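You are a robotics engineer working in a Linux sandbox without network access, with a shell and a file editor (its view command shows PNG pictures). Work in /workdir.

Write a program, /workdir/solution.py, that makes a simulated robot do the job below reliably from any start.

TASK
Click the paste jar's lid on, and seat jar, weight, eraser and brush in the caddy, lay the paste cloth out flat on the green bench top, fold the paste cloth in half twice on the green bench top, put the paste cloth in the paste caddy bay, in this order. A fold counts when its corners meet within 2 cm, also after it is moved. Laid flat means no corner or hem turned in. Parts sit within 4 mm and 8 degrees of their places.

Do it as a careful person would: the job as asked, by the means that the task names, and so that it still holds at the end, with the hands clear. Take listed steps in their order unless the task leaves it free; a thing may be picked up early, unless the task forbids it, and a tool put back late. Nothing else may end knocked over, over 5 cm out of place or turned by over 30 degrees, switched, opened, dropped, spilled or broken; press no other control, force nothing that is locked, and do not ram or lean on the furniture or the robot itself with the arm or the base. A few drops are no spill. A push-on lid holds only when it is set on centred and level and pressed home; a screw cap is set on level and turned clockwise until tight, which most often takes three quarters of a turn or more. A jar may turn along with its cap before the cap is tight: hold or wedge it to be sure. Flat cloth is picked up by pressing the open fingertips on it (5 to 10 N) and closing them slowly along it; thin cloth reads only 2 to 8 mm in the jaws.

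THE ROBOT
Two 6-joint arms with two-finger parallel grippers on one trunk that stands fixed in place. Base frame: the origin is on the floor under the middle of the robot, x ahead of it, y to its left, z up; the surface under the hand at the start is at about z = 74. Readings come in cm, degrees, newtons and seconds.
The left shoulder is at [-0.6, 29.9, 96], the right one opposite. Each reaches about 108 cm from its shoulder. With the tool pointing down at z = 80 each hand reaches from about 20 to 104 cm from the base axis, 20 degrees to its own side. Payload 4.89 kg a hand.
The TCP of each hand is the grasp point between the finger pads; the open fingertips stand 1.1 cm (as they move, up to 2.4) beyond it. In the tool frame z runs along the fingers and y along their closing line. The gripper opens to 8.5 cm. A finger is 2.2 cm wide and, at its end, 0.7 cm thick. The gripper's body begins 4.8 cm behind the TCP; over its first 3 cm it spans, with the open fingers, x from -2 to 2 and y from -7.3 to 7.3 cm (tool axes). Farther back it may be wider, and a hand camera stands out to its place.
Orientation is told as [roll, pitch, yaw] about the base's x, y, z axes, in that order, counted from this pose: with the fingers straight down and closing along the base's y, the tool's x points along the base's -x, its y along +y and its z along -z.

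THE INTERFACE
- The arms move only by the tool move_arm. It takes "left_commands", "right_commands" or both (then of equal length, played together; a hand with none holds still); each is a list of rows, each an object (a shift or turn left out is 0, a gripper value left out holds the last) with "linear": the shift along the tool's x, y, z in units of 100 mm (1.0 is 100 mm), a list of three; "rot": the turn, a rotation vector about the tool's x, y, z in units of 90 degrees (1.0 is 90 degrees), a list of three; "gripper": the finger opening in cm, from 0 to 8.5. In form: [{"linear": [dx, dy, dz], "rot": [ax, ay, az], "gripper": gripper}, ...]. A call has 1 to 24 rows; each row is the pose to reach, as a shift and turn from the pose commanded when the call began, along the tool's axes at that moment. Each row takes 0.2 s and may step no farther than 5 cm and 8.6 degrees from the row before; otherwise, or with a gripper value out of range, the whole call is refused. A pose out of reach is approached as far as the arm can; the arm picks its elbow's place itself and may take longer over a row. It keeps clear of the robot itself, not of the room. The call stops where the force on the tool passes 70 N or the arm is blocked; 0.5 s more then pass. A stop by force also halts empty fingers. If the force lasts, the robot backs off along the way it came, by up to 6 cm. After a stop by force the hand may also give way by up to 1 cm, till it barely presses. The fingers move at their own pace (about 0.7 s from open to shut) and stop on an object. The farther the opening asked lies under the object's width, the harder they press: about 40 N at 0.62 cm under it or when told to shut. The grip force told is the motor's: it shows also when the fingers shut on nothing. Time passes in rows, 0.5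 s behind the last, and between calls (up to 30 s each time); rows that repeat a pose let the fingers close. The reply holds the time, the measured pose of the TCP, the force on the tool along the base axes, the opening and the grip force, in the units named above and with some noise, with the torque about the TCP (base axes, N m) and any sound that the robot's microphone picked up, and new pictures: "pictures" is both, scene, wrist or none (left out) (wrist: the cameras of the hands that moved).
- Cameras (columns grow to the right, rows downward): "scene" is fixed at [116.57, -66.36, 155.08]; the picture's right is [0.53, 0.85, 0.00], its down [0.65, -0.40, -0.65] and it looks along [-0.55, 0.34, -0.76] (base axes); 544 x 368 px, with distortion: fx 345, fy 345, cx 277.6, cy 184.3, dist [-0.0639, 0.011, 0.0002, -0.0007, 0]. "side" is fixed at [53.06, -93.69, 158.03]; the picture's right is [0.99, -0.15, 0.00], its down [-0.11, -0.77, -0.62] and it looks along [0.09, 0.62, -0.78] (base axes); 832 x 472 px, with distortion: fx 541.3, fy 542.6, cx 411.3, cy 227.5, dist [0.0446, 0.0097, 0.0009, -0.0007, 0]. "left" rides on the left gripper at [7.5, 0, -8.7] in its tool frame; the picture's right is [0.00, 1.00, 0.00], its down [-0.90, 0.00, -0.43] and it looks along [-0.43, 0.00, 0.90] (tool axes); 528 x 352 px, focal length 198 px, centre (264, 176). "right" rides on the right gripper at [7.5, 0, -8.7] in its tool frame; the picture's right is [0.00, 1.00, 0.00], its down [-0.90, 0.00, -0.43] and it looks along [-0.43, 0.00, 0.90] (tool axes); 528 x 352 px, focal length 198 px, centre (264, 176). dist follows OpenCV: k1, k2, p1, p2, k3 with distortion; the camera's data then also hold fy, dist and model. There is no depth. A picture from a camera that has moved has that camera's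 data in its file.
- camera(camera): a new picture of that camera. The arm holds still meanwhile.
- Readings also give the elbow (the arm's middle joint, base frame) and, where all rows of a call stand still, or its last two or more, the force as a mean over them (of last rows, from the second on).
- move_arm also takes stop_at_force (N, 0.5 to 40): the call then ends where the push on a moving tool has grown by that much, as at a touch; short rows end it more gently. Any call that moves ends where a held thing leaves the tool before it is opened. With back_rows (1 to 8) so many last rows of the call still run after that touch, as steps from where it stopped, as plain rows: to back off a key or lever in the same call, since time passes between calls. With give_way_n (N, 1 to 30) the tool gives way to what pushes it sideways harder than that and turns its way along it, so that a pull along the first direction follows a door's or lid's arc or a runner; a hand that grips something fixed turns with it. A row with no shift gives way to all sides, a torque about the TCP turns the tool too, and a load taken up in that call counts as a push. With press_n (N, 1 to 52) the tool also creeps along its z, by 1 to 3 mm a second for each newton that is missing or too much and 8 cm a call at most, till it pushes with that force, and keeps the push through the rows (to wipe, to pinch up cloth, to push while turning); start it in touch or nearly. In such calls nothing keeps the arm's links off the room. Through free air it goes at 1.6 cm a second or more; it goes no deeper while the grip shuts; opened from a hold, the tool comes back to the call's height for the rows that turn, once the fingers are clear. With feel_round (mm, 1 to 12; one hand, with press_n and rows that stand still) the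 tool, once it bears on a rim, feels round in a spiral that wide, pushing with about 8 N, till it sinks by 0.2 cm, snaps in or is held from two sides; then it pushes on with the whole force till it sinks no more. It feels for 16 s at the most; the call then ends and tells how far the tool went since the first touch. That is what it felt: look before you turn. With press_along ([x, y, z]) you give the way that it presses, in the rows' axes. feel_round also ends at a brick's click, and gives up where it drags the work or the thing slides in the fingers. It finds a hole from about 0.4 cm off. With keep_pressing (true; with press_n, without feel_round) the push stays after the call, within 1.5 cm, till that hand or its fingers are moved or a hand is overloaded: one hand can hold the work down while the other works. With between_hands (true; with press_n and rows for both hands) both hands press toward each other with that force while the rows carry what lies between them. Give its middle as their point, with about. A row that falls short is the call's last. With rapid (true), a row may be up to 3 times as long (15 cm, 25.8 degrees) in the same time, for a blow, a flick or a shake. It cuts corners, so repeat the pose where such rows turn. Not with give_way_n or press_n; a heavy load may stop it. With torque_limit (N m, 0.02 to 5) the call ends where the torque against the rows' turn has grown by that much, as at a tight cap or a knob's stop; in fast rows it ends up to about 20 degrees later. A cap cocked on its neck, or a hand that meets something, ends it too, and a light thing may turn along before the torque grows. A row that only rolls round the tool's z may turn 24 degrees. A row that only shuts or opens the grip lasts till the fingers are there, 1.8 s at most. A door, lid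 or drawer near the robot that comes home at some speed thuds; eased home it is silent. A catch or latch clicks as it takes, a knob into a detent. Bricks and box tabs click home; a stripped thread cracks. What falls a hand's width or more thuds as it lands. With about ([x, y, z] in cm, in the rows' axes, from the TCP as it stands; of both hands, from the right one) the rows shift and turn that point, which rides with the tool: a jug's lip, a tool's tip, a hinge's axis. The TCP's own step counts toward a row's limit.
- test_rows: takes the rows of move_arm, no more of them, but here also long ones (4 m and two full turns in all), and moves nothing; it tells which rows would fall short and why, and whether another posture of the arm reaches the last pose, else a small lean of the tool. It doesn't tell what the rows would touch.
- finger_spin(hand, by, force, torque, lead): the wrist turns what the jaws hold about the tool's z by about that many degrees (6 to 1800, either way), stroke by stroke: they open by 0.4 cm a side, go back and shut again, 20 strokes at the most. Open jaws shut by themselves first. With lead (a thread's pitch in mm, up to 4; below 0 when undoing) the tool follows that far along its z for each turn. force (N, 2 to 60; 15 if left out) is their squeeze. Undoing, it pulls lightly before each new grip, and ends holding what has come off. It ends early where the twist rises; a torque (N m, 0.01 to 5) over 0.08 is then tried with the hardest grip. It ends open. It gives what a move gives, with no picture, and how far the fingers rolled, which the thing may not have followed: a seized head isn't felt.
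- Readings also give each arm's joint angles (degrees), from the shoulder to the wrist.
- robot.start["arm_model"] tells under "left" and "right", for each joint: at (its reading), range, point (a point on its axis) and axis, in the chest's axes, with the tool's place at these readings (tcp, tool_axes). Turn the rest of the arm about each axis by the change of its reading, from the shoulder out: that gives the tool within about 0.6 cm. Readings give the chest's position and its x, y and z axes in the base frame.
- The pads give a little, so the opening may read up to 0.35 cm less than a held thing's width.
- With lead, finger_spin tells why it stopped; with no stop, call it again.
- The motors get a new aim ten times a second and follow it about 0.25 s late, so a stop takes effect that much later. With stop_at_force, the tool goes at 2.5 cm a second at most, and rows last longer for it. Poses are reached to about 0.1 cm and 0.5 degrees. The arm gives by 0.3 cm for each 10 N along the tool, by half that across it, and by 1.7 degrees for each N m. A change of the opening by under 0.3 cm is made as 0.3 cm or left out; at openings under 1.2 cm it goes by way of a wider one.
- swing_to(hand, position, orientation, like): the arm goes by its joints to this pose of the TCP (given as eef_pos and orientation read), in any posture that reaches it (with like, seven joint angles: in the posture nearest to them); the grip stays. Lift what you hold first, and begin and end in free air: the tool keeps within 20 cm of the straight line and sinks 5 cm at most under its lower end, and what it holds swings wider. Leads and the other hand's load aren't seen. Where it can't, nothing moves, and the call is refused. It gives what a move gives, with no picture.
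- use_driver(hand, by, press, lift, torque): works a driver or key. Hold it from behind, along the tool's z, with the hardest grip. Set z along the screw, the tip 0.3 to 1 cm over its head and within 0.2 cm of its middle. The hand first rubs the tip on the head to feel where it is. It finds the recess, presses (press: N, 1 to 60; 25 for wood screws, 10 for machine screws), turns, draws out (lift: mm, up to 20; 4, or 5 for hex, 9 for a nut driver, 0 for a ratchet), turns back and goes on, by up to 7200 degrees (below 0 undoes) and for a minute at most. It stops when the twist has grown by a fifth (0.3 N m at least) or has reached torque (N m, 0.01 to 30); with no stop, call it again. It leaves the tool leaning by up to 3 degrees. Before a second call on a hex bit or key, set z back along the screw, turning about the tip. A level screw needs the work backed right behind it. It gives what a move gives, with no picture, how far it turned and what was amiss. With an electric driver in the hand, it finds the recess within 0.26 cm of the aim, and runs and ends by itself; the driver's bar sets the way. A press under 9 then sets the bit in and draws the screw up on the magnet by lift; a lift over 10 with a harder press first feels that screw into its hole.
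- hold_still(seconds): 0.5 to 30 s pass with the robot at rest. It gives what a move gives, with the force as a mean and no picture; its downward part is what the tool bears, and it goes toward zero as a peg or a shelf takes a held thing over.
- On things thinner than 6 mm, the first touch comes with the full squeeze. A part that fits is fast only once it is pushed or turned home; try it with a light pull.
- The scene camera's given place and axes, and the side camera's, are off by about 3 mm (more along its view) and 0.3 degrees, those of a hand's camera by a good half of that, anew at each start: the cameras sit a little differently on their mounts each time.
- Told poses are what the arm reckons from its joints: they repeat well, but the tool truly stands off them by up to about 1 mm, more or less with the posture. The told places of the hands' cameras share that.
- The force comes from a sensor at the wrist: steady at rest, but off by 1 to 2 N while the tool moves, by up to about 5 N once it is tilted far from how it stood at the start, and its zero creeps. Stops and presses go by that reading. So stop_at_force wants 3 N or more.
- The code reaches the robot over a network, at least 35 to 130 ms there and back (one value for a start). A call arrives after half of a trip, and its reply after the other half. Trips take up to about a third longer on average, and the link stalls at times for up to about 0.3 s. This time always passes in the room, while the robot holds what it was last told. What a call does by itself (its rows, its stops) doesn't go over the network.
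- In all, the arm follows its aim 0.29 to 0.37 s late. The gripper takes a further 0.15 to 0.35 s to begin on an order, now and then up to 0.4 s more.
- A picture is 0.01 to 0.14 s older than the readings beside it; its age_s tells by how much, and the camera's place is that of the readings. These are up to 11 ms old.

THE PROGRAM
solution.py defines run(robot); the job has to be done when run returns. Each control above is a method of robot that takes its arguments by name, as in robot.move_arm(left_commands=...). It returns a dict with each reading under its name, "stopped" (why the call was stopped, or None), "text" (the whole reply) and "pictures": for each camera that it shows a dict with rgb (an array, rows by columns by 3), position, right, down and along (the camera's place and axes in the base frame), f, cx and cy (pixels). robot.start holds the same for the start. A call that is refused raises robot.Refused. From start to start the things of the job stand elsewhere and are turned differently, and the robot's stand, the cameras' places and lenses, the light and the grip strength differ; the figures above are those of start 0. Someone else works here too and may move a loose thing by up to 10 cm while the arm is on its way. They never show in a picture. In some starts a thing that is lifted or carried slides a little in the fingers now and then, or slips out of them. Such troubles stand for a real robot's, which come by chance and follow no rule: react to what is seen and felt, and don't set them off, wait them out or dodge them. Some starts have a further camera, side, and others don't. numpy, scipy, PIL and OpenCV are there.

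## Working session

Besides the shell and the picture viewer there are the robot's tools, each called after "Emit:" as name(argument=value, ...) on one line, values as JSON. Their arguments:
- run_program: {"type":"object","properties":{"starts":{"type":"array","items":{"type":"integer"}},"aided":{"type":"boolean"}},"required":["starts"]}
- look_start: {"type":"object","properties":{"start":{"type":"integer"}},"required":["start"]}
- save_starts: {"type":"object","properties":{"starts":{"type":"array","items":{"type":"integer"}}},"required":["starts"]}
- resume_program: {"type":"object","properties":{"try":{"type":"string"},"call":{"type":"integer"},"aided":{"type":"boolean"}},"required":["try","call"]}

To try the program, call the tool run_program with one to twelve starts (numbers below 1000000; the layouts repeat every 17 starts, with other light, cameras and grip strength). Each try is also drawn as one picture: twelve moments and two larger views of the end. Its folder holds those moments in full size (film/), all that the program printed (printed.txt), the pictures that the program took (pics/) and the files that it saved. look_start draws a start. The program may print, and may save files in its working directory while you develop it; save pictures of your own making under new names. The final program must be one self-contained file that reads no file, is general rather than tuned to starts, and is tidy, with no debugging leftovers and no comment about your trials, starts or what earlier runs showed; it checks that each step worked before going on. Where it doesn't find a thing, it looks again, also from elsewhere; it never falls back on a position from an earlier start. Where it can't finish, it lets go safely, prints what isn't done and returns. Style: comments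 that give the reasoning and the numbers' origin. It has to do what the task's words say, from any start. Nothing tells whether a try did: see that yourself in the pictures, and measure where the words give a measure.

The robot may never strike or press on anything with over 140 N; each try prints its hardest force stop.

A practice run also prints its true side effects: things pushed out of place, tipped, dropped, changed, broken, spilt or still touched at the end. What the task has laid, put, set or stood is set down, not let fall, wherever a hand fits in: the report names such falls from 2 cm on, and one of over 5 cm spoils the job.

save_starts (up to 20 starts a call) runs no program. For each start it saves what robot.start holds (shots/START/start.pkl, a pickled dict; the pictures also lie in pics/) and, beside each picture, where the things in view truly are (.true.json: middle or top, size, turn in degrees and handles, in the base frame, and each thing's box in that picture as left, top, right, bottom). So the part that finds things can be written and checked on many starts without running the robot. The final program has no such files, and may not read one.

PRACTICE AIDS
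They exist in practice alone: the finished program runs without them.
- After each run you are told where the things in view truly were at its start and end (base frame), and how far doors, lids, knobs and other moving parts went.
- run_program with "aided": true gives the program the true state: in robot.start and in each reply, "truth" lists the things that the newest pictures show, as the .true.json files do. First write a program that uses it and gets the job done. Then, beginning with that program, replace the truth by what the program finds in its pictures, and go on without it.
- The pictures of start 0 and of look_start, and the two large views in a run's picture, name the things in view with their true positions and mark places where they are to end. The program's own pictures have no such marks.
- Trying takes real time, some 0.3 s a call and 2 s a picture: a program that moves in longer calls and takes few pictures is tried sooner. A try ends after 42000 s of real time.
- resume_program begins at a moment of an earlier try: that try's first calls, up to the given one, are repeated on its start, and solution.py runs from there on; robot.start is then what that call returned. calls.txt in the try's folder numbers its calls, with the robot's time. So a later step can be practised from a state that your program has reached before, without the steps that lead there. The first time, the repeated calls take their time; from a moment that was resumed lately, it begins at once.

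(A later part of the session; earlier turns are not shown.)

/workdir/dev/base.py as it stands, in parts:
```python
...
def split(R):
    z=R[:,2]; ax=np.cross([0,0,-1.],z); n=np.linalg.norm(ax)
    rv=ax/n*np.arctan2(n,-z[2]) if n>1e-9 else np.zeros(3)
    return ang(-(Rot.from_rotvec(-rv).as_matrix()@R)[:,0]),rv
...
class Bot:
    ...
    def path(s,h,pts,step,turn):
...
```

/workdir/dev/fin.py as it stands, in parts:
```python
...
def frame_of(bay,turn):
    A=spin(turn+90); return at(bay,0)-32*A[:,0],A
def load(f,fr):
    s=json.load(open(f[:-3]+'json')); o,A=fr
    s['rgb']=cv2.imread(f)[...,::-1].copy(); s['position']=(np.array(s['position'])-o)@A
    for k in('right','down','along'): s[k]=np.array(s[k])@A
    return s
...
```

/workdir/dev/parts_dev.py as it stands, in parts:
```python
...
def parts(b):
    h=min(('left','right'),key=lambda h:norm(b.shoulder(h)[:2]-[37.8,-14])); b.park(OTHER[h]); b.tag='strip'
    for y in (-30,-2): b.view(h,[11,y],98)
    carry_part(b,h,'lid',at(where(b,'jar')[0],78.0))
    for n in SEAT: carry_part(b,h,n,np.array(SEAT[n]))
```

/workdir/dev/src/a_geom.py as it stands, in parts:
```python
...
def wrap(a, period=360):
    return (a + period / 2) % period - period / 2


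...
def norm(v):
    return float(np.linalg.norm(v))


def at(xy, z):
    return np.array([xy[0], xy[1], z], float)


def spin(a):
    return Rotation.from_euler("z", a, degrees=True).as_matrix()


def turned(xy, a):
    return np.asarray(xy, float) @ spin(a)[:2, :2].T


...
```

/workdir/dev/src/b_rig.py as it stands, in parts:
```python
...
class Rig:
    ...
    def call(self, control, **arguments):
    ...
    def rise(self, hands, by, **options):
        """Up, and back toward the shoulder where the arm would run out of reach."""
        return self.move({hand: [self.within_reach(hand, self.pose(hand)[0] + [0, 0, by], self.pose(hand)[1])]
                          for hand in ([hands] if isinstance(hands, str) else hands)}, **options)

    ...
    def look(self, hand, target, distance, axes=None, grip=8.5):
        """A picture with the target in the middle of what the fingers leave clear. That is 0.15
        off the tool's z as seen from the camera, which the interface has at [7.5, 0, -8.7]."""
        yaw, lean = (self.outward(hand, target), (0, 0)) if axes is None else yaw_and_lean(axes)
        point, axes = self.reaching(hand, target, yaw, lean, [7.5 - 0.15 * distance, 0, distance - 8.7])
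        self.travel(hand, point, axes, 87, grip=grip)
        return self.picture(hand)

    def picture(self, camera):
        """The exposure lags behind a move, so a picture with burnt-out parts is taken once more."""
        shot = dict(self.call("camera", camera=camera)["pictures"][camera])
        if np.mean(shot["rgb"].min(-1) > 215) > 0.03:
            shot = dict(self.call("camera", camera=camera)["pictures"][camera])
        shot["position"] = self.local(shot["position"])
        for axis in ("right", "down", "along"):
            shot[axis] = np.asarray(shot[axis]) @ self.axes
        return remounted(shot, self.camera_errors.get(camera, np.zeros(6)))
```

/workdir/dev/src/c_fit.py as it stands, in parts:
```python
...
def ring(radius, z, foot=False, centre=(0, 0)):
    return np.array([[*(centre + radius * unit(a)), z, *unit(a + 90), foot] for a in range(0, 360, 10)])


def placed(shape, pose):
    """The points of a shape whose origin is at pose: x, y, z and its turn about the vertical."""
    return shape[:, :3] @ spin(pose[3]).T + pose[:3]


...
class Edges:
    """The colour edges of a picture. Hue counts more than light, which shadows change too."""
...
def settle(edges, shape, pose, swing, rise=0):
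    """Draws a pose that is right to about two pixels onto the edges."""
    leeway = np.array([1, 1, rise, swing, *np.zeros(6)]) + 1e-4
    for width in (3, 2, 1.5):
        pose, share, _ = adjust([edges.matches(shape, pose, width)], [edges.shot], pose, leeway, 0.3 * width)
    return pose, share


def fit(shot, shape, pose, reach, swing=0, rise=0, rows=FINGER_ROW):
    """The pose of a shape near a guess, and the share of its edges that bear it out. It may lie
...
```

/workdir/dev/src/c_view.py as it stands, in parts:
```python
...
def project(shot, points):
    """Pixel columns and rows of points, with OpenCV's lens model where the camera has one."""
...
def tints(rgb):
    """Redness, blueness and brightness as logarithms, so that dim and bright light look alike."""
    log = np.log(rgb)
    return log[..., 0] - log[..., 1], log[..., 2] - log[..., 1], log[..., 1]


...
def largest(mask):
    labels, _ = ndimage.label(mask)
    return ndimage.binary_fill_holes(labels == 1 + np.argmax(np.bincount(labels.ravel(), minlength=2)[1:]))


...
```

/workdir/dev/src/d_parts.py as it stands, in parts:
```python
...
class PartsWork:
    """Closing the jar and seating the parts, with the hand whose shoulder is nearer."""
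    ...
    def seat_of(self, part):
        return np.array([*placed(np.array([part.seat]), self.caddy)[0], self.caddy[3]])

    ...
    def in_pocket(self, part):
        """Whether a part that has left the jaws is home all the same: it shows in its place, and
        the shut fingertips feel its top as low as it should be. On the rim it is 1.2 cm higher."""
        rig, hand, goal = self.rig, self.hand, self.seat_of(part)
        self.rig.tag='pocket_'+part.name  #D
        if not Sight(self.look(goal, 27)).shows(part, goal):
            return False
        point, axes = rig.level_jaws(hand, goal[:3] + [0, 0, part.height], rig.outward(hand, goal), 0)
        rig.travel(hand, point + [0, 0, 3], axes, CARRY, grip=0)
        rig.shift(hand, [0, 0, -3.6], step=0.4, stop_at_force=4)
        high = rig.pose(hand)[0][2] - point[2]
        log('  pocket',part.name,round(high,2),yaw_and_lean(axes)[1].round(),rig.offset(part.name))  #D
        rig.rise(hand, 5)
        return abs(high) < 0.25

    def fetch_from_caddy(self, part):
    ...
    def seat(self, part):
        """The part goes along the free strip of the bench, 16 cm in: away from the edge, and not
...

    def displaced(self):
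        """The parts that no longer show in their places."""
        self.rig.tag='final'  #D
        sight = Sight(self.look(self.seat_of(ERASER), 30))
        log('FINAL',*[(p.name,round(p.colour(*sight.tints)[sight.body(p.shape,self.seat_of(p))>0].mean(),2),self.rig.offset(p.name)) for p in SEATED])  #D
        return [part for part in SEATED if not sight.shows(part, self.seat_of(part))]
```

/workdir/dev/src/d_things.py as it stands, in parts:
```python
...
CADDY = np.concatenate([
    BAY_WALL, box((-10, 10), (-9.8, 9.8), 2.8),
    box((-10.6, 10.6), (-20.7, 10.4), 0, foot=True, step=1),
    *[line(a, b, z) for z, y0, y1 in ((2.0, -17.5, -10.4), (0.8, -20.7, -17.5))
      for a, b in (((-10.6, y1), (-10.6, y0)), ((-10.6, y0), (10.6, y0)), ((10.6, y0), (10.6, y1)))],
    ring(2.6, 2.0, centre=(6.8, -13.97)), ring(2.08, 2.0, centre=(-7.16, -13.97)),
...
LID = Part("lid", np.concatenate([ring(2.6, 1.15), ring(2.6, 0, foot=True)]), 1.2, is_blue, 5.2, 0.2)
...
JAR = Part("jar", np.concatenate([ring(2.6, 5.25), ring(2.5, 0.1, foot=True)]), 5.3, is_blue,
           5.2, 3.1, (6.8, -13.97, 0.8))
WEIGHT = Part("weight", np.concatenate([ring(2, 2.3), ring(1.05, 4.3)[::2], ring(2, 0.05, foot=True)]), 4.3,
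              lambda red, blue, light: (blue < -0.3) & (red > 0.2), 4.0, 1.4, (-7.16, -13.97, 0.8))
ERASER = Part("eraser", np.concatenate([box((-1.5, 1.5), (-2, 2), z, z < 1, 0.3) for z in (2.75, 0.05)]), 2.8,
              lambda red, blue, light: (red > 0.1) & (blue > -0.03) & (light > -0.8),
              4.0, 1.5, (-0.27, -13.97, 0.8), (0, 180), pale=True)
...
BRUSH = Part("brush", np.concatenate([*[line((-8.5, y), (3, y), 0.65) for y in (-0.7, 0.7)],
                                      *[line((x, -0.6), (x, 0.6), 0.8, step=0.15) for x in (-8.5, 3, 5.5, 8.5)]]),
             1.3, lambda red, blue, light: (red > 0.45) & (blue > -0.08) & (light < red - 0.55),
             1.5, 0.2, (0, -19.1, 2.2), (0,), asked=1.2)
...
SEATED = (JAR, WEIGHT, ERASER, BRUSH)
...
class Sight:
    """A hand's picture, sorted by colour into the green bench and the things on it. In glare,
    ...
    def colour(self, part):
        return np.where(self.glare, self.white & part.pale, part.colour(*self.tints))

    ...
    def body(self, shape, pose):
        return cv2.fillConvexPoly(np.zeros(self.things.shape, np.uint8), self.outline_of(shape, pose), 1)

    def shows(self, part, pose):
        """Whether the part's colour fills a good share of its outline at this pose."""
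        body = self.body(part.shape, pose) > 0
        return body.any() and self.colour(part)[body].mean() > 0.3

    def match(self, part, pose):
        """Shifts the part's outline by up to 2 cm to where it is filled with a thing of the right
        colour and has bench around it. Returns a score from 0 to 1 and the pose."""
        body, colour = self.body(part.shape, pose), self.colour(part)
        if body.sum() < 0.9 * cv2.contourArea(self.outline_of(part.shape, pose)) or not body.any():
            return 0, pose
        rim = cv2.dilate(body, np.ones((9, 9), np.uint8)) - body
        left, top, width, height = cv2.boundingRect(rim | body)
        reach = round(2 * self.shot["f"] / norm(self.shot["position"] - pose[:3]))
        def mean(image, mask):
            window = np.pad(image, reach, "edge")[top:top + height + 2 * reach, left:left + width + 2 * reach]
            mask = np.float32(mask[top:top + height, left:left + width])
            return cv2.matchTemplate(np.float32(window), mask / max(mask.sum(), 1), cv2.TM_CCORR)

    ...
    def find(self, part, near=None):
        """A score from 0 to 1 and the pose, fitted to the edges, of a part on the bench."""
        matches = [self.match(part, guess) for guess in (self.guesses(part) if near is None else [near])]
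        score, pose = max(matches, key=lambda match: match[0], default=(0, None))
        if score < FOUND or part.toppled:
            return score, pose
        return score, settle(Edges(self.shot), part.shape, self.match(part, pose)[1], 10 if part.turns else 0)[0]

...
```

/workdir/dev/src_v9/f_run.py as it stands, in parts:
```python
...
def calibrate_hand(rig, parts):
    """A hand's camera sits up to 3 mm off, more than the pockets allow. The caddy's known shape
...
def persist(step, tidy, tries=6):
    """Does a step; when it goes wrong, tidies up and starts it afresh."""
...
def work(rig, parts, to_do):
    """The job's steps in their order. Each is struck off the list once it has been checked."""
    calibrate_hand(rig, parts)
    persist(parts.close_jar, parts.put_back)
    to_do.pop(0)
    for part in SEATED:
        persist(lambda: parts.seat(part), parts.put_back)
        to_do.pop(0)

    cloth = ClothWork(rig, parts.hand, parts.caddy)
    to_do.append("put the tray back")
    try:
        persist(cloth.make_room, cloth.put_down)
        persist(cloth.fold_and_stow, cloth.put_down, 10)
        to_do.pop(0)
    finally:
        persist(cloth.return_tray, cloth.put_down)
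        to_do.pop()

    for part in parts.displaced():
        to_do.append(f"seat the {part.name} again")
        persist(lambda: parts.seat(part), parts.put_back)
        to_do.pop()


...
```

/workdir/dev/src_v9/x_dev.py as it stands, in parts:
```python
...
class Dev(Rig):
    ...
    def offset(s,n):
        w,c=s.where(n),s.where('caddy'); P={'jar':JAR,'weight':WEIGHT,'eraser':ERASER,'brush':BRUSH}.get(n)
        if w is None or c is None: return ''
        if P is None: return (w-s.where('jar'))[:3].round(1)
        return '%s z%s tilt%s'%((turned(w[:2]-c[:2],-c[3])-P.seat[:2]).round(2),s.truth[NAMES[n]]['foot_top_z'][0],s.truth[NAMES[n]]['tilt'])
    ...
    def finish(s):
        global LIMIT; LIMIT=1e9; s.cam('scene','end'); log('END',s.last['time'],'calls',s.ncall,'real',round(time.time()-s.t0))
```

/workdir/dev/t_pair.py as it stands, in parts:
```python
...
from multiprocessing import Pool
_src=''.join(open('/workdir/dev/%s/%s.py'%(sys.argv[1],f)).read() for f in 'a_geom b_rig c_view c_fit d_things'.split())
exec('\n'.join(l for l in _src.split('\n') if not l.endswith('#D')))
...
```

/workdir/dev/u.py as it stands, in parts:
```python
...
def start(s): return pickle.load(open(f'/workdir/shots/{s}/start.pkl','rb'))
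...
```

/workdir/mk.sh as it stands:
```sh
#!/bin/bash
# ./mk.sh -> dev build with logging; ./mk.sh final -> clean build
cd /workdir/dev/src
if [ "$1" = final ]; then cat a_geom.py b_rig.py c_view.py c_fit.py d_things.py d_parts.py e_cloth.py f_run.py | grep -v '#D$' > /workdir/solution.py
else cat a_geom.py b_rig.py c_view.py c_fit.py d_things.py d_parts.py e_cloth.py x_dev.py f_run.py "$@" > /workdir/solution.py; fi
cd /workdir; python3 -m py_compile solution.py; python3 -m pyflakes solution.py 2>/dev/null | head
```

```bash
cd /workdir && python3 - <<'E'
import sys; sys.path.insert(0,'dev'); from ed import *
sub('b_rig',[('''        """The exposure lags behind a move, so a picture with burnt-out parts is taken once more."""
        shot = dict(self.call("camera", camera=camera)["pictures"][camera])
        if np.mean(shot["rgb"].min(-1) > 215) > 0.03:
            shot = dict(self.call("camera", camera=camera)["pictures"][camera])
''','''        """Pictures vary in brightness, so where parts are burnt out the darker of two is kept."""
        def take():
            return dict(self.call("camera", camera=camera)["pictures"][camera])

        shot = take()
        if np.mean(shot["rgb"].min(-1) > 215) > 0.03:
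            shot = min(shot, take(), key=lambda shot: shot["rgb"].mean())
''')])
E
cat > dev/t_seated.py <<'E'
import sys,pickle,glob; sys.path.insert(0,'/workdir/dev'); from fin import *
from multiprocessing import Pool
np.set_printoptions(legacy='1.25',suppress=True)
NM={'jar':'paste jar','weight':'brass weight','eraser':'eraser','brush':'paste brush'}
def meas(q,caddy,P):
    goal=np.array([*placed(np.array([P.seat]),caddy)[0],caddy[3]])
    top=P.shape[P.shape[:,5]==0]
    po,sh=fit(q,top,goal,1.5 if P is not BRUSH else 2)
    p2,s2=settle(Edges(q),top,goal,0)
    return turned(po[:2]-goal[:2],-goal[3]),sh,turned(p2[:2]-goal[:2],-goal[3]),s2,Sight(q).shows(P,goal)
def job(f):
    q=pickle.load(open(f,'rb')); T=q['truth']; o,b=q['frame']; A=spin(b); n=f.split('_')[-1][:-4]
    t=T['paste caddy bay']; c=np.array([*((np.array(t.get('centre',t.get('top')))-o)@A)[:2],74,wrap(t['yaw']+90-b,180)])
    caddy,cs=fit(q,CADDY,c,1.2,3); R=[]
    for P in SEATED:
        if n in(P.name,'final'):
            w=(np.array(T[NM[P.name]]['centre'])-o)@A; off=turned(w[:2]-c[:2],-c[3])-P.seat[:2]
            R.append((f,P.name,off,T[NM[P.name]].get('tilt',0),T[NM[P.name]]['foot_top_z'][0],cs,(caddy-c),*meas(q,caddy,P)))
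    return R
if __name__=='__main__':
    fs=[f for r in '028,031,032,033,034,035,036,037'.split(',') for t in ('set_*','pocket_*','final') for f in sorted(glob.glob('/workdir/runs/%s_start*/p*_%s.pkl'%(r,t)))]
    with Pool(2) as p: R=[r for x in p.map(job,fs,4) for r in x]
    pickle.dump(R,open('/tmp/seated.pkl','wb')); print(len(R))
E
time OMP_NUM_THREADS=1 python3 dev/t_seated.py && python3 - <<'E'
import pickle,numpy as np
np.set_printoptions(legacy='1.25',suppress=True,precision=2)
R=pickle.load(open('/tmp/seated.pkl','rb')); N=np.linalg.norm
for n in('jar','weight','eraser','brush'):
    X=[r for r in R if r[1]==n]; good=lambda r:N(r[2])<0.4 and (r[3]<5 or n=='brush')
    G=[r for r in X if good(r)]
    print(n,len(X),len(G),'cs',np.percentile([r[5] for r in G],[0,2,10,50]),'fit off',np.percentile([N(r[7]) for r in G],[50,90,98,100]),'share',np.percentile([r[8] for r in G],[0,2,10,50]),'settle off',np.percentile([N(r[9]) for r in G],[50,90,98,100]),'sh',np.percentile([r[10] for r in G],[0,2,10,50]))
    for r in X:
        if not good(r) and r[11]: print('  BAD shows',r[0][14:],r[2],r[3],r[4],'cs %.2f'%r[5],r[7],'%.2f'%r[8],r[9],'%.2f'%r[10])
    for r in G:
        if N(r[7])>0.3 or not r[11]: print('  good',r[0][14:],r[2],r[3],'cs %.2f'%r[5],r[7],'%.2f'%r[8],r[9],'%.2f'%r[10],r[11])
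E
```

```text
536
jar 129 127 cs [0.66 0.71 0.76 0.84] fit off [0.08 0.15 0.22 0.4 ] share [0.47 0.65 0.78 0.89] settle off [0.08 0.14 0.19 0.41] sh [0.61 0.67 0.78 0.89]
  BAD shows 031_start418/p036_set_jar.pkl [-1.1   0.07] 24 74.4 cs 0.81 [-0.07 -0.04] 0.61 [-0.07 -0.03] 0.58
  BAD shows 031_start418/p078_final.pkl [-1.    0.07] 23 74.4 cs 0.84 [0.1  0.05] 0.56 [0.1  0.05] 0.56
  good 031_start419/p040_set_jar.pkl [-0.1   0.07] 0 cs 0.87 [-0.31  0.12] 0.47 [0.03 0.09] 0.64 True
  good 031_start419/p079_final.pkl [-0.1   0.07] 0 cs 0.84 [-0.37  0.14] 0.61 [-0.38  0.14] 0.61 True
weight 129 122 cs [0.66 0.71 0.77 0.84] fit off [0.11 0.16 0.17 0.18] share [0.5  0.62 0.69 0.78] settle off [0.11 0.16 0.17 0.18] sh [0.57 0.63 0.69 0.79]
  BAD shows 028_start402/p031_set_weight.pkl [-0.34 -0.03] 19 74.5 cs 0.93 [-0.13 -0.05] 0.50 [-0.13 -0.05] 0.50
  BAD shows 031_start414/p123_final.pkl [-1.54 -0.38] 84 74.4 cs 0.86 [ 0.11 -0.11] 0.56 [ 0.11 -0.11] 0.56
eraser 146 116 cs [0.66 0.72 0.76 0.82] fit off [0.07 0.14 0.18 0.22] share [0.87 0.94 0.98 1.  ] settle off [0.07 0.14 0.18 0.22] sh [0.87 0.94 0.98 1.  ]
  BAD shows 031_start413/p059_set_eraser.pkl [-0.01  0.11] 180 74.8 cs 0.79 [0.08 0.1 ] 1.00 [0.08 0.1 ] 1.00
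  BAD shows 031_start417/p071_set_eraser.pkl [-0.01  0.11] 90 74.8 cs 0.85 [0.05 0.08] 1.00 [0.05 0.08] 1.00
  BAD shows 031_start419/p066_set_eraser.pkl [-0.13 -0.03] 180 74.8 cs 0.86 [-0.07  0.02] 1.00 [-0.07  0.02] 1.00
  BAD shows 031_start413/p072_final.pkl [-0.01  0.11] 180 74.8 cs 0.70 [0.08 0.07] 1.00 [0.08 0.07] 1.00
  BAD shows 031_start417/p085_final.pkl [-0.01  0.11] 90 74.8 cs 0.72 [0.05 0.11] 0.96 [0.05 0.11] 0.96
  BAD shows 031_start419/p079_final.pkl [-0.13 -0.03] 180 74.8 cs 0.84 [-0.06  0.02] 1.00 [-0.06  0.02] 1.00
  BAD shows 034_start444/p054_set_eraser.pkl [0.07 0.07] 90 74.8 cs 0.83 [0.17 0.09] 1.00 [0.09 0.09] 0.72
  BAD shows 034_start444/p083_final.pkl [0.07 0.07] 90 74.8 cs 0.80 [0.16 0.08] 0.98 [0.16 0.08] 0.98
  BAD shows 037_start444/p036_set_eraser.pkl [0.07 0.07] 180 74.8 cs 0.96 [0.03 0.19] 0.98 [0.03 0.19] 0.98
  BAD shows 037_start445/p023_set_eraser.pkl [ 0.07 -0.03] 180 74.8 cs 0.96 [ 0.11 -0.05] 1.00 [ 0.11 -0.05] 1.00
  BAD shows 037_start447/p023_set_eraser.pkl [-0.01 -0.03] 180 74.8 cs 0.95 [ 0.02 -0.06] 1.00 [ 0.02 -0.06] 1.00
  BAD shows 037_start452/p023_set_eraser.pkl [-0.13  0.07] 180 74.8 cs 0.95 [-0.06  0.04] 1.00 [-0.06  0.04] 1.00
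  BAD shows 037_start453/p024_set_eraser.pkl [-0.03  0.07] 180 74.8 cs 0.91 [0.05 0.04] 1.00 [0.05 0.04] 1.00
  BAD shows 037_start456/p028_set_eraser.pkl [-0.01 -0.03] 180 74.8 cs 0.96 [ 0.04 -0.08] 1.00 [ 0.04 -0.08] 1.00
  BAD shows 037_start457/p026_set_eraser.pkl [-0.03 -0.03] 180 74.8 cs 0.96 [ 0.01 -0.03] 1.00 [ 0.01 -0.03] 1.00
brush 132 128 cs [0.66 0.71 0.76 0.82] fit off [0.14 0.26 0.31 0.43] share [0.67 0.69 0.72 0.78] settle off [0.13 0.22 0.29 0.33] sh [0.68 0.69 0.72 0.78]
  BAD shows 028_start403/p055_set_brush.pkl [-0.4   0.08] 0 76.2 cs 0.83 [-0.28  0.13] 0.76 [-0.18  0.13] 0.81
  BAD shows 032_start420/p052_set_brush.pkl [-0.42  0.15] 0 76.2 cs 0.73 [-0.34  0.18] 0.72 [-0.19  0.18] 0.81
  good 028_start402/p048_set_brush.pkl [0.2 0.1] 0 cs 0.78 [0.41 0.13] 0.74 [0.22 0.13] 0.72 True
  good 028_start401/p065_final.pkl [ 0.3 -0. ] 0 cs 0.76 [ 0.33 -0.04] 0.79 [ 0.32 -0.05] 0.78 True
  good 033_start438/p045_set_brush.pkl [0.21 0.08] 0 cs 0.82 [0.29 0.12] 0.81 [0.29 0.12] 0.82 True
  good 034_start447/p062_final.pkl [ 0.21 -0.06] 0 cs 0.82 [ 0.32 -0.05] 0.81 [ 0.25 -0.05] 0.83 True
real	0m56.730s
user	1m36.119s
sys	0m13.150s
```

```bash
cd /workdir && cat > dev/t_seatshow.py <<'E'
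import sys,pickle,glob; sys.path.insert(0,'/workdir/dev'); from fin import *
def dev(f):
    q=pickle.load(open('runs/'+f,'rb')); T=q['truth']; o,b=q['frame']; A=spin(b)
    t=T['paste caddy bay']; c=np.array([*((np.array(t.get('centre',t.get('top')))-o)@A)[:2],74,wrap(t['yaw']+90-b,180)]); return q,c
def un(n): return load('runs/038_start470/pics/%03d_left.png'%n,frame_of((94.9,45.1),-91)),np.array([32,0,74,0.])
CASES=[(dev('028_start402/p031_set_weight.pkl'),WEIGHT),(dev('031_start414/p123_final.pkl'),WEIGHT),(un(106),WEIGHT),(un(134),WEIGHT),(un(339),WEIGHT),(dev('031_start418/p036_set_jar.pkl'),JAR),(dev('031_start418/p078_final.pkl'),JAR),(dev('031_start419/p079_final.pkl'),JAR),(dev('031_start419/p079_final.pkl'),WEIGHT),(dev('034_start447/p062_final.pkl'),WEIGHT)]
if __name__=='__main__':
  T=[]
  for (q,c),P in CASES:
    caddy,cs=fit(q,CADDY,c,1.2,3); goal=np.array([*placed(np.array([P.seat]),caddy)[0],caddy[3]])
    u=project(q,goal[:3]+[0,0,P.height/2]).round().astype(int); S=Sight(q); col=S.colour(P)
    def crop(im): return cv2.resize(np.pad(im,((40,40),(40,40),(0,0)))[u[1]+5:u[1]+75,u[0]+5:u[0]+75],None,fx=3,fy=3,interpolation=cv2.INTER_CUBIC)
    a=crop(q['rgb']); m=crop(np.uint8(np.dstack([col*255]*3)))
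    for im in(m,):
        for p in (project(q,placed(P.shape[P.shape[:,5]==0],goal))-u+35)*3: cv2.circle(im,tuple(p.astype(int).tolist()),1,(255,0,0),-1)
    T.append(np.vstack([a,m]))
  cv2.imwrite('dev/m1.png',np.vstack([np.hstack(T[:5]),np.hstack(T[5:])])[...,::-1])
E
python3 dev/t_seatshow.py
```

```text
(no output)
```

View /workdir/dev/m1.png

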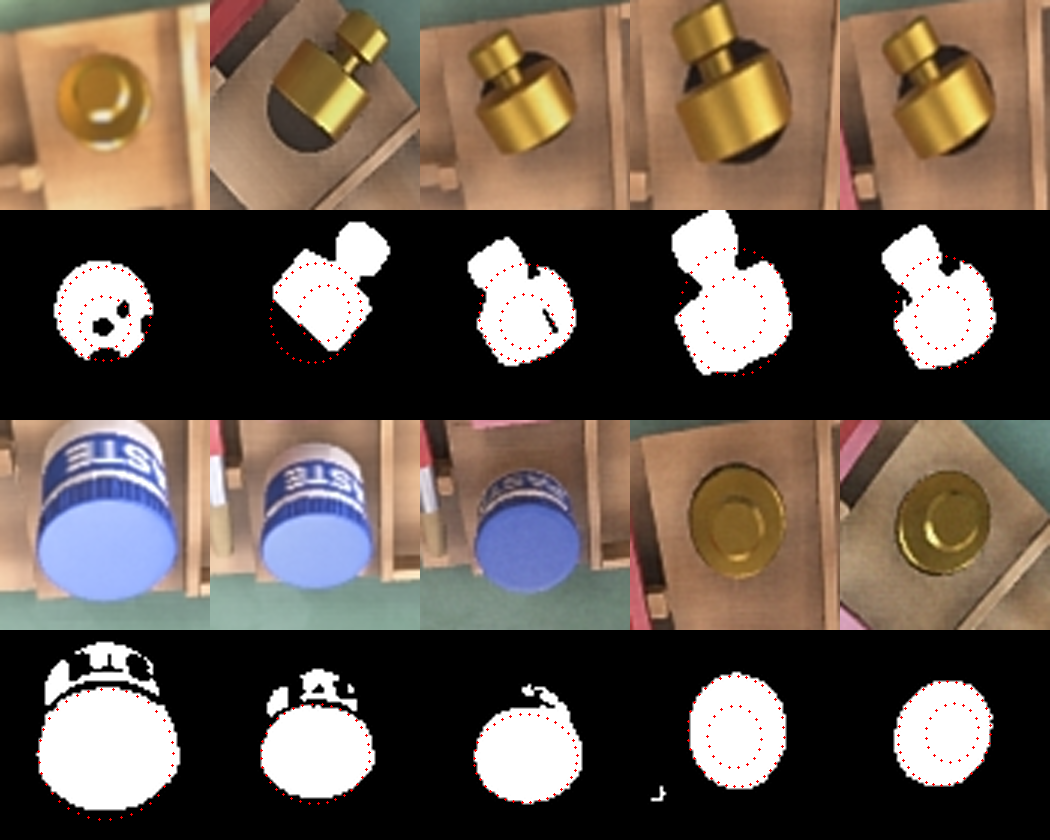

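```bash
cd /workdir && cat > dev/t_seated2.py <<'E'
import sys,pickle,glob; sys.path.insert(0,'/workdir/dev'); from fin import *
from t_seatshow import dev,un
from multiprocessing import Pool
np.set_printoptions(legacy='1.25',suppress=True,precision=2)
def meas(q,c,P):
    caddy,cs=fit(q,CADDY,c,1.2,3); goal=np.array([*placed(np.array([P.seat]),caddy)[0],caddy[3]])
    S=Sight(q); body=S.body(P.shape,goal); col=S.colour(P)
    k=max(1,round(0.3*q['f']/norm(q['position']-goal[:3])))
    inner=cv2.dilate(body,np.ones((2*k+1,)*2,np.uint8)); rim=cv2.dilate(body,np.ones((8*k+1,)*2,np.uint8))>inner
    red,blue,_=S.tints
    # nearer to the inside's hue than to the surroundings'
    hue=np.dstack([red,blue]); a,b=np.median(hue[body>0],0),np.median(hue[rim],0)
    own=(np.linalg.norm(hue-a,axis=-1)<np.linalg.norm(hue-b,axis=-1))&col
    own=largest(ndimage.binary_opening(own&(rim|(inner>0))))
    knob=ring(1.05,4.3); po,sh=fit(q,knob,goal,1.2); p2,s2=settle(Edges(q),knob,goal,0)
    return [col[body>0].mean(),col[rim].mean(),own[rim].sum()/body.sum(),norm(a-b),norm(po[:2]-goal[:2]),sh,norm(p2[:2]-goal[:2]),s2]
def job(r): return meas(*(un(r) if type(r) is int else dev(r[0][14:])),WEIGHT)
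if __name__=='__main__':
    R=[r for r in pickle.load(open('/tmp/seated.pkl','rb')) if r[1]=='weight']
    G=[r for r in R if norm(r[2])<0.4 and r[3]<5]; B=[r for r in R if r[3]>=5 and r[11]]+[106,134,339]
    with Pool(2) as p: g,b=np.array(p.map(job,G)),np.array(p.map(job,B))
    print('inside rimcol spill contrast | knobfit off share | settle off share'); print(np.percentile(g,[0,2,10,50,90,98,100],0)); print(b)
    print([G[k][0][14:] for k in np.argsort(-g[:,2])[:4]],[G[k][0][14:] for k in np.argsort(g[:,7])[:4]])
E
OMP_NUM_THREADS=1 python3 dev/t_seated2.py
```

```text
inside rimcol spill contrast | knobfit off share | settle off share
[[0.91 0.   0.   0.39 0.05 0.31 0.01 0.28]
 [0.92 0.   0.   0.42 0.05 0.33 0.04 0.36]
 [0.94 0.   0.   0.47 0.15 0.36 0.08 0.42]
 [0.97 0.   0.   0.53 0.46 0.47 0.18 0.58]
 [0.99 0.   0.   0.57 0.78 0.72 0.24 0.78]
 [0.99 0.11 0.   0.57 1.09 0.85 0.28 0.86]
 [1.   0.3  0.   0.59 1.37 0.92 0.36 0.92]]
[[0.86 0.   0.   0.49 1.24 0.64 0.34 0.42]
 [0.69 0.14 0.15 0.35 0.6  0.47 0.29 0.36]
 [0.93 0.11 0.11 0.48 0.81 0.83 0.21 0.28]
 [0.87 0.14 0.13 0.49 0.95 0.56 0.08 0.28]
 [0.89 0.13 0.13 0.49 1.11 0.61 0.04 0.31]]
['028_start400/p027_set_weight.pkl', '028_start401/p027_set_weight.pkl', '028_start403/p034_set_weight.pkl', '028_start404/p031_set_weight.pkl'] ['036_start458/p027_set_weight.pkl', '033_start442/p027_set_weight.pkl', '034_start447/p027_set_weight.pkl', '036_start462/p034_set_weight.pkl']
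```

```bash
cd /workdir && grep -n -A14 "took weight" runs/028_start402/log.txt | cut -c1-150 | head -24; echo; grep -h "  pocket" runs/03[2-7]_start*/log.txt; echo; grep -h "  touch" runs/03[2-7]_start*/log.txt | awk '{print $2}' | sort -n | uniq -c | tr '\n' ';'; echo; grep -B3 -A4 -h "  touch 0.[1-4]" runs/03[2-7]_start*/log.txt | cut -c1-130 | head -60
```

```text
16:took weight 0.0 hold 345 0 -352
17-TROUBLE the weight was missed
18-saw weight q0.91 [-0.01  0.2 ] 
19:took weight 3.95 hold 315 0 -322
20-saw caddy q0.91 [0.   0.17] 0.0
21-  touch 0.92 [-7.   0.4  6.5] [5.2 1.3] [-0.04  0.07] z75.5 tilt5
22-  touch 0.71 [-4.8  0.4  6.8] [2.9 1. ] [-0.04  0.07] z74.9 tilt15
23-  touch 0.54 [-3.8  0.7  5.2] [ 1.7 -0.5] [-0.24  0.07] z74.5 tilt19
24-  touch 0.48 [-2.6  0.6  8.8] [-0.1 -0.4] [-0.34  0.07] z74.5 tilt20
25-SET weight [-0.34 -0.03] z74.5 tilt19
26-saw eraser q0.62 [-0.09  0.23] -0.7
27-took eraser 3.88 hold 331 0 180
28-saw caddy q0.75 [0.03 0.1 ] 0.2
29-  touch 1.16 [-2.2  1.   6.9] [ 2.8 -3. ] [0.37 0.17] z76.0 tilt1
30-  touch 1.19 [-2.8  0.9  6. ] [ 1.4 -1.9] [0.17 0.07] z76.0 tilt1
31-  touch 1.17 [-2.3  1.5  6.2] [ 3. -3.] [0.17 0.27] z76.0 tilt1
32-  touch 1.13 [-0.8 -0.2  7.4] [-0.3  1.9] [0.07 0.17] z75.9 tilt1
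33-  touch 1.17 [-0.1 -0.2  5.7] [-2.4  0.8] [0.07 0.17] z76.0 tilt1

  pocket jar 0.04 [ 4. -1.] [ 0.1  -0.03] z74.8 tilt0
  pocket weight 0.01 [0. 0.] [ 0.06 -0.03] z74.8 tilt0
  pocket eraser -0.02 [0. 0.] [-0.13 -0.03] z74.8 tilt0
  pocket jar -0.05 [0. 0.] [0.06 0.04] z74.8 tilt0
  pocket weight -0.08 [0. 0.] [0.02 0.04] z74.8 tilt0
  pocket eraser -0.08 [0. 0.] [-0.01 -0.03] z74.8 tilt0
  pocket jar 0.01 [ 4. -1.] [-0.   -0.03] z74.8 tilt0
  pocket weight -0.03 [0. 0.] [0.06 0.07] z74.8 tilt0
  pocket eraser -0.03 [0. 0.] [-0.03 -0.03] z74.8 tilt0
  pocket jar 0.0 [0. 0.] [0.13 0.11] z74.8 tilt0
  pocket weight -0.02 [0. 0.] [-0.05  0.11] z74.8 tilt0
  pocket eraser -0.07 [0. 0.] [-0.01 -0.03] z74.8 tilt0
  pocket jar 0.03 [0. 0.] [0.06 0.04] z74.8 tilt0
  pocket weight 0.0 [0. 0.] [0.02 0.18] z74.8 tilt0
  pocket eraser -0.02 [0. 0.] [0.13 0.11] z74.8 tilt0
  pocket jar 0.0 [0. 0.] [0.13 0.11] z74.8 tilt0
  pocket weight 0.0 [0. 0.] [-0.05  0.11] z74.8 tilt0
  pocket eraser -0.01 [0. 0.] [-0.08  0.18] z74.8 tilt0

      1 -0.34;      1 -0.31;      1 -0.07;      1 -0.06;      1 -0.05;      2 -0.04;      1 -0.03;      4 -0.02;      5 -0.01;      1 -0.0;      2 0.0;      6 0.01;      2 0.02;      8 0.03;      5 0.04;      6 0.05;      1 0.06;      1 0.07;      4 0.08;      1 0.11;      1 0.12;      2 0.13;      4 0.14;      2 0.15;      3 0.16;      4 0.17;      5 0.18;      4 0.19;      4 0.2;      5 0.21;      5 0.22;      2 0.23;      2 0.25;      4 0.26;      1 0.3;      1 0.35;      1 0.36;      1 0.37;      1 0.46;      1 0.49;      1 0.51;      1 0.52;      1 0.6;      1 1.04;      1 1.14;      1 1.16;      1 1.17;      2 1.19;      1 1.2;      1 1.23;      1 1.26;      1 1.29;      1 1.38;      1 1.56;      1 1.62;      1 1.67;
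saw lid q0.91 [-0.05  0.01] 
took lid 5.16 hold 45 0 2
saw jar q0.90 [-0.14 -0.06] 
  touch 0.14 [-0.6 -0.3  7.8] [0.4 0.2] [0.1 0.1 2.4]
  NOTE 82.0 heard: snap
  pressed -0.48 True
saw jar q0.94 [-0.11  0.05] 
took jar 5.12 hold 30 0 7
--
saw weight q0.90 [-0.02  0.08] 
took weight 4.0 hold 45 0 -1
saw caddy q0.77 [-0.07  0.11] -0.3
  touch 0.11 [-1.5 -1.5  6.6] [0.2 1.7] [-0.12  0.18] z74.8 tilt0
SET weight [-0.12  0.18] z74.8 tilt0
saw eraser q0.60 [-0.11  0.02] 1.4
took eraser 3.88 hold 316 0 180
saw caddy q0.78 [-0.03  0.1 ] -0.4
--
saw lid q0.93 [-0.03 -0.01] 
took lid 5.21 hold 15 0 44
saw jar q0.92 [-0.21 -0.06] 
  touch 0.19 [-0.4 -0.7  7.2] [-1.1 -0.7] [0.1 0.1 2.4]
  pressed -0.18 False
  NOTE 66.9 heard: snap
  pushed t 66.9 right [14.9 -5.  81.7] 59 [1. 0.] F [-11.6, -3.1, 49.1] w 0.0
saw jar q0.90 [-0.12  0.09] 
--
saw lid q0.90 [-0.05 -0.12] 
took lid 5.15 hold 45 0 -5
saw jar q0.91 [-0.15 -0.09] 
  touch 0.19 [-0.8 -0.5  7.8] [-0.2 -0.5] [0.  0.  2.4]
  NOTE 59.5 heard: snap
  pressed -0.24 True
saw jar q0.91 [ 0.01 -0.05] 
took jar 5.15 hold 30 0 7
--
saw lid q0.90 [-0.05 -0.03] 
took lid 5.2 hold 0 0 3
saw jar q0.90 [-0.21  0.01] 
  touch 0.12 [-0.2 -0.1  8.3] [-0.7 -0.6] [0.  0.  2.4]
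  NOTE 54.3 heard: snap
  pressed -1.0 True
saw jar q0.91 [-0.09  0.02] 
took jar 5.16 hold 15 6 -25
--
saw lid q0.94 [ 0.01 -0.1 ] 
took lid 5.14 hold 45 0 22
saw jar q0.88 [-0.14 -0.35] 
  touch 0.22 [0.8 0.4 2.8] [-4.7 -1.8] [0.1 0.1 2.4]
  NOTE 59.0 heard: snap
  pressed -0.09 True
saw jar q0.88 [-0.03  0.02] 
took jar 5.14 hold 60 0 -18
--
saw weight q0.94 [-0.01 -0.08] 
took weight 4.0 hold 45 0 4
saw caddy q0.88 [ 0.05 -0.01] 0.1
  touch 0.3 [-0.6 -0.3 -0.2] [6.3 3.8] [0.02 0.18] z75.1 tilt0
SET weight [0.02 0.18] z74.8 tilt0
saw eraser q0.69 [ 0.05 -0.06] -0.2
```

```bash
cd /workdir && python3 - <<'E'
import sys; sys.path.insert(0,'dev'); from ed import *
sub('d_things',[('''        body = self.body(part.shape, pose) > 0
        return body.any() and self.colour(part)[body].mean() > 0.3
''','''        body = self.body(part.shape, pose) > 0
        return body.any() and self.colour(part)[body].mean() > 0.3 and not (part is WEIGHT and self.sticks_out(body))

    def sticks_out(self, body):
        """On its side in its pocket the weight fills its outline too, and is as high as upright.
        But its knob, an eighth of what is seen, then lies outside. Brass has less blue than wood."""
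        near, far = (ndimage.binary_dilation(body, iterations=pixels) for pixels in (3, 10))
        blue = self.tints[1]
        brass = self.colour(WEIGHT) & (2 * blue < np.median(blue[body]) + np.median(blue[far & ~near]))
        return (largest(ndimage.binary_opening(brass & far)) & ~near).sum() > 0.05 * body.sum()
''')])
sub('d_parts',[('''        """Whether a part that has left the jaws is home all the same: it shows in its place, and
        the shut fingertips feel its top as low as it should be. On the rim it is 1.2 cm higher."""
        rig, hand, goal = self.rig, self.hand, self.seat_of(part)
        self.rig.tag='pocket_'+part.name  #D
        if not Sight(self.look(goal, 27)).shows(part, goal):
            return False
''','''        """Whether a part that has left the jaws is home all the same: it shows in its place, and
        the shut fingertips feel its top as low as it should be. On the rim it is 1.2 cm higher,
        and the eraser on its side 0.2 cm."""
        self.rig.tag='pocket_'+part.name  #D
        if part in self.displaced(part):
            return False
        rig, hand, goal = self.rig, self.hand, self.seat_of(part)
'''),("        return abs(high) < 0.25\n","        return abs(high) < 0.14\n"),
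('''    def displaced(self):
        """The parts that no longer show in their places."""
        self.rig.tag='final'  #D
        sight = Sight(self.look(self.seat_of(ERASER), 30))
        log('FINAL',*[(p.name,round(p.colour(*sight.tints)[sight.body(p.shape,self.seat_of(p))>0].mean(),2),self.rig.offset(p.name)) for p in SEATED])  #D
        return [part for part in SEATED if not sight.shows(part, self.seat_of(part))]
''','''    def displaced(self, over=ERASER):
        """The parts that don't show in their places, seen from over one of them."""
        sight = Sight(self.look(self.seat_of(over), 29))
        caddy, share = fit(sight.shot, CADDY, self.caddy, 1.2, 3)
        if share > 0.5:
            self.caddy = caddy
        log('SEEN',*[(p.name,sight.shows(p,self.seat_of(p)),self.rig.offset(p.name)) for p in SEATED])  #D
        return [part for part in SEATED if not sight.shows(part, self.seat_of(part))]
''')])
sub('f_run',[("    for part in parts.displaced():\n","    rig.tag='final'  #D\n    for part in parts.displaced():\n")])
E
cat > dev/t_seated3.py <<'E'
import sys,pickle,glob; sys.path.insert(0,'/workdir/dev'); from fin import *
from t_seatshow import dev,un
from multiprocessing import Pool
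np.set_printoptions(legacy='1.25',suppress=True,precision=2)
def job(a):
    r,gain,shift=a; q,c=un(r) if type(r) is int else dev(r[0][14:]); P=WEIGHT if type(r) is int else {p.name:p for p in SEATED}[r[1]]
    caddy,cs=fit(q,CADDY,c,1.2,3); goal=np.array([*placed(np.array([P.seat]),caddy)[0],caddy[3]])+[shift,shift,0,0]
    q['rgb']=np.uint8(np.clip(q['rgb']*float(gain),0,255)); return bool(Sight(q).shows(P,goal))
if __name__=='__main__':
    R=pickle.load(open('/tmp/seated.pkl','rb'))
    with Pool(2) as p:
      for n in('weight','jar','eraser','brush'):
        G=[r for r in R if r[1]==n and norm(r[2])<0.4 and r[3]<5]; B=[r for r in R if r[1]==n=='weight' and r[3]>=30]+[106,134,339]*(n=='weight')
        for gain,shift in ((1,0),(1,0.2),(1.3,0),(1.6,0))[:4] if n=='weight' else ((1.3,0),(1.6,0)):
            print(n,gain,shift,'good',sum(p.map(job,[(r,gain,shift) for r in G[::1 if n=='weight' else 3]])),'of',len(G[::1 if n=='weight' else 3]),'bad',p.map(job,[(r,gain,shift) for r in B]))
E
time OMP_NUM_THREADS=1 python3 dev/t_seated3.py
```

```text
weight 1 0 good 122 of 122 bad [False, False, False, False, False, False]
weight 1 0.2 good 122 of 122 bad [False, False, False, False, False, False]
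weight 1.3 0 good 122 of 122 bad [False, False, False, False, False, False]
weight 1.6 0 good 122 of 122 bad [False, False, False, False, False, False]
jar 1.3 0 good 43 of 43 bad []
jar 1.6 0 good 42 of 43 bad []
eraser 1.3 0 good 39 of 39 bad []
eraser 1.6 0 good 39 of 39 bad []
brush 1.3 0 good 38 of 38 bad []
brush 1.6 0 good 36 of 38 bad []
real	1m6.901s
user	1m55.346s
sys	0m8.747s
```

```bash
cd /workdir; sed -n 88,135p runs/038_start470/calls.txt | cut -c1-130; cat dev/e_eraser.py; head -20 dev/e_stow.py; cat runs/038_start470/printed.txt | head -20
```

```text
88 126.7 s move_arm
89 127.7 s move_arm
90 129.6 s move_arm
91 129.7 s camera
92 132.7 s move_arm
93 132.8 s camera
94 136.8 s move_arm
95 136.8 s camera
96 139.2 s move_arm
97 139.2 s camera
98 141.2 s move_arm
99 142.7 s move_arm
100 144.3 s move_arm
101 145.3 s move_arm
102 146.8 s move_arm
103 149.2 s move_arm
104 149.3 s camera
105 151.3 s move_arm
106 153.3 s move_arm
107 155.0 s move_arm
108 156.0 s move_arm
109 157.3 s move_arm
110 157.3 s camera
111 159.2 s move_arm
112 159.3 s camera
113 159.4 s camera
114 162.3 s move_arm
115 162.4 s camera
116 165.0 s move_arm
117 165.1 s camera
118 168.9 s move_arm
119 168.9 s camera
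120 171.0 s move_arm
121 172.3 s move_arm
122 174.6 s move_arm
123 175.6 s move_arm
124 177.3 s move_arm
125 180.5 s move_arm
126 181.4 s move_arm
127 181.4 s camera
128 183.5 s move_arm
129 185.4 s move_arm
130 186.8 s move_arm
131 187.9 s move_arm
132 189.3 s move_arm
133 189.4 s camera
134 191.0 s move_arm
135 191.1 s camera
def work(rig,parts,to_do):
    calibrate_hand(rig,parts)
    def roll():
        _,pose,sight=parts.seek(ERASER)
        log('SIDE?',parts.eraser_on_its_side(pose,sight.clutter(ERASER,pose)))
        pose[3]=rig.facing(parts.hand,pose,pose[3])
        parts.stand_up(ERASER,pose)
    persist(roll,parts.put_back)
    persist(lambda: parts.seat(ERASER),parts.put_back)

def resumed(robot,src,pk):
    q=pickle.load(open('/workdir/runs/%s/%s'%(src,pk),'rb'))
    st0=pickle.load(open('/workdir/shots/300/start.pkl','rb'))
    if 'arm_model' not in robot.start: robot.start['arm_model']=st0['arm_model']
    rig=Dev(robot); rig.origin,rig.axes=np.array(q['frame'][0]),spin(q['frame'][1]); rig.truth={**q['truth'],**rig.truth}
    for l in open('/workdir/runs/%s/log.txt'%src):
        if l.startswith('cam '): rig.camera_errors[l.split()[1]]=np.array(l[l.index('[')+1:l.index(']')].split(),float)
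    return rig
def run(robot):
    src='028_start%d'%startno()
    rig=resumed(robot,src,sorted(os.path.basename(f) for f in glob.glob('/workdir/runs/%s/p*_out.pkl'%src))[-1])
    caddy=rig.where('caddy'); caddy[2]=BENCH; self=ClothWork(rig,rig.nearer(caddy),caddy); hand=self.hand; bay=caddy[:2]
    stack=np.array([l for l in open('/workdir/runs/%s/log.txt'%src) if l.startswith('OVER')][-1].split('[')[1].split(']')[0].split(),float)
    def rep(t): rig.cam(hand,t); rig.report(t); C=rig.corners(); print(t,round(max(norm(p-q) for p in C for q in C),1),C.mean(0).round(1),(C-C.mean(0)).round(1).tolist(),rig.truth['paste cloth']['lies_open'],rig.load(hand)[0].round())
    try:
        rig.park(OTHER[hand]); self.aims={hand:15}; self.bite({hand:stack[1]-MARGIN},ROLLS)
        def way(origin, aim, steps, along=None):
            return [slanted(at(origin + x * unit(aim if along is None else along), BENCH + height), aim, ROLLS[hand], slant) for x, height, slant in steps]
        rig.go(hand, *way(self.tips[hand][:2], 15, [(1, 4, 55), (5, 12, 45), (10, 20, 40)]), step=2)
```

```bash
cd /workdir && ls runs/038_start470/pics/*.png | sed -n 22,40p | xargs -n1 basename | tr '\n' ' '; cat > dev/e_lying.py <<'E'

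def run(robot):
    st0=pickle.load(open('/workdir/shots/300/start.pkl','rb'))
    if 'arm_model' not in robot.start: robot.start['arm_model']=st0['arm_model']
    rig=Dev(robot); A=spin(-1); rig.origin,rig.axes=at((94.9,45.1),0)-32*A[:,0],A
    parts=PartsWork(rig,np.array([32,0,74,0.]))
    try:
        rig.rise(parts.hand,5); calibrate_hand(rig,parts)
        parts.handled={LID,JAR,WEIGHT}; parts.origin=np.array([ORIGIN[0],ORIGIN[1],74,0])
        persist(lambda: parts.seat(WEIGHT),parts.put_back)
        log('left',[p.name for p in parts.displaced()])
    except Exception:
        import traceback; log(traceback.format_exc())
    rig.finish()
E
python3 - <<'E'
import sys; sys.path.insert(0,'/workdir/dev'); from fin import *
fr=frame_of((94.9,45.1),-91)
for f in sorted(glob.glob('/workdir/runs/038_start470/pics/*_left.png')):
    if 90<int(f[-12:-9])<104: print(f[-12:],Sight(load(f,fr)).find(WEIGHT))
E
```

```text
059_left.png 062_left.png 064_left.png 073_left.png 081_left.png 083_left.png 085_left.png 088_left.png 090_left.png 099_left.png 106_left.png 112_left.png 114_left.png 117_left.png 119_left.png 127_left.png 134_left.png 136_left.png 137_left.png 099_left.png (np.float32(0.08871007), array([ 29.78352415, -40.54671661,  74.        ,   0.        ]))
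```

```bash
cd /workdir && python3 - <<'E'
import sys; sys.path.insert(0,'/workdir/dev'); from fin import *
fr=frame_of((94.9,45.1),-91)
for n in (85,88,90): print(n,Sight(load('/workdir/runs/038_start470/pics/%03d_left.png'%n,fr)).find(WEIGHT))
E
sed -n 76,88p runs/038_start470/calls.txt | tr '\n' ';'; head -5 runs/038_start470/calls.txt; ls runs/038_start470/pics/*.png | xargs -n1 basename | head -24 | tr '\n' ' '
```

```text
85 (np.float32(0.89932334), array([ 1.51084269e+01, -3.16988575e+01,  7.40000000e+01,  7.10318421e-13]))
88 (np.float32(0.93853176), array([ 1.50985954e+01, -3.16794341e+01,  7.39999999e+01,  2.28065437e-12]))
90 (np.float32(0.94439733), array([ 1.50850363e+01, -3.16470640e+01,  7.39999999e+01, -2.22926889e-12]))
76 109.8 s move_arm;77 110.8 s move_arm;78 113.1 s move_arm;79 114.6 s move_arm;80 114.6 s camera;81 116.2 s move_arm;82 117.3 s move_arm;83 119.0 s move_arm;84 120.0 s move_arm;85 121.7 s move_arm;86 121.7 s camera;87 123.8 s move_arm;88 126.7 s move_arm;1 0.1 s camera
2 1.4 s camera
3 3.8 s move_arm
4 7.2 s move_arm
5 7.3 s camera
000_left.png 000_right.png 000_scene.png 000_side.png 001_scene.png 002_scene.png 006_left.png 008_left.png 011_left.png 014_left.png 016_left.png 019_left.png 020_left.png 022_left.png 025_left.png 027_left.png 029_left.png 032_left.png 034_left.png 042_left.png 057_left.png 059_left.png 062_left.png 064_left.png xargs: basename: terminated by signal 13
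```

```bash
cd /workdir && paste <(grep camera runs/038_start470/calls.txt | head -40) <(ls runs/038_start470/pics/*.png | xargs -n1 basename | grep -v '^000' | head -40) 2>/dev/null | sed -n 14,38p
```

```text
26 39.9 s camera	032_left.png
28 41.8 s camera	034_left.png
34 51.1 s camera	042_left.png
46 69.1 s camera	057_left.png
48 71.3 s camera	059_left.png
50 75.0 s camera	062_left.png
52 78.5 s camera	064_left.png
59 89.1 s camera	073_left.png
65 97.0 s camera	081_left.png
67 98.9 s camera	083_left.png
69 101.1 s camera	085_left.png
71 102.5 s camera	088_left.png
73 104.1 s camera	090_left.png
80 114.6 s camera	099_left.png
86 121.7 s camera	106_left.png
91 129.7 s camera	112_left.png
93 132.8 s camera	114_left.png
95 136.8 s camera	117_left.png
97 139.2 s camera	119_left.png
104 149.3 s camera	127_left.png
110 157.3 s camera	134_left.png
112 159.3 s camera	136_left.png
113 159.4 s camera	137_left.png
115 162.4 s camera	140_left.png
117 165.1 s camera	142_left.png
```

```bash
cd /workdir && sed -i 's/ORIGIN\[0\],ORIGIN\[1\]/15.1,-31.65/' dev/e_lying.py && ./mk.sh ../e_lying.py
```

```text
(no output)
```

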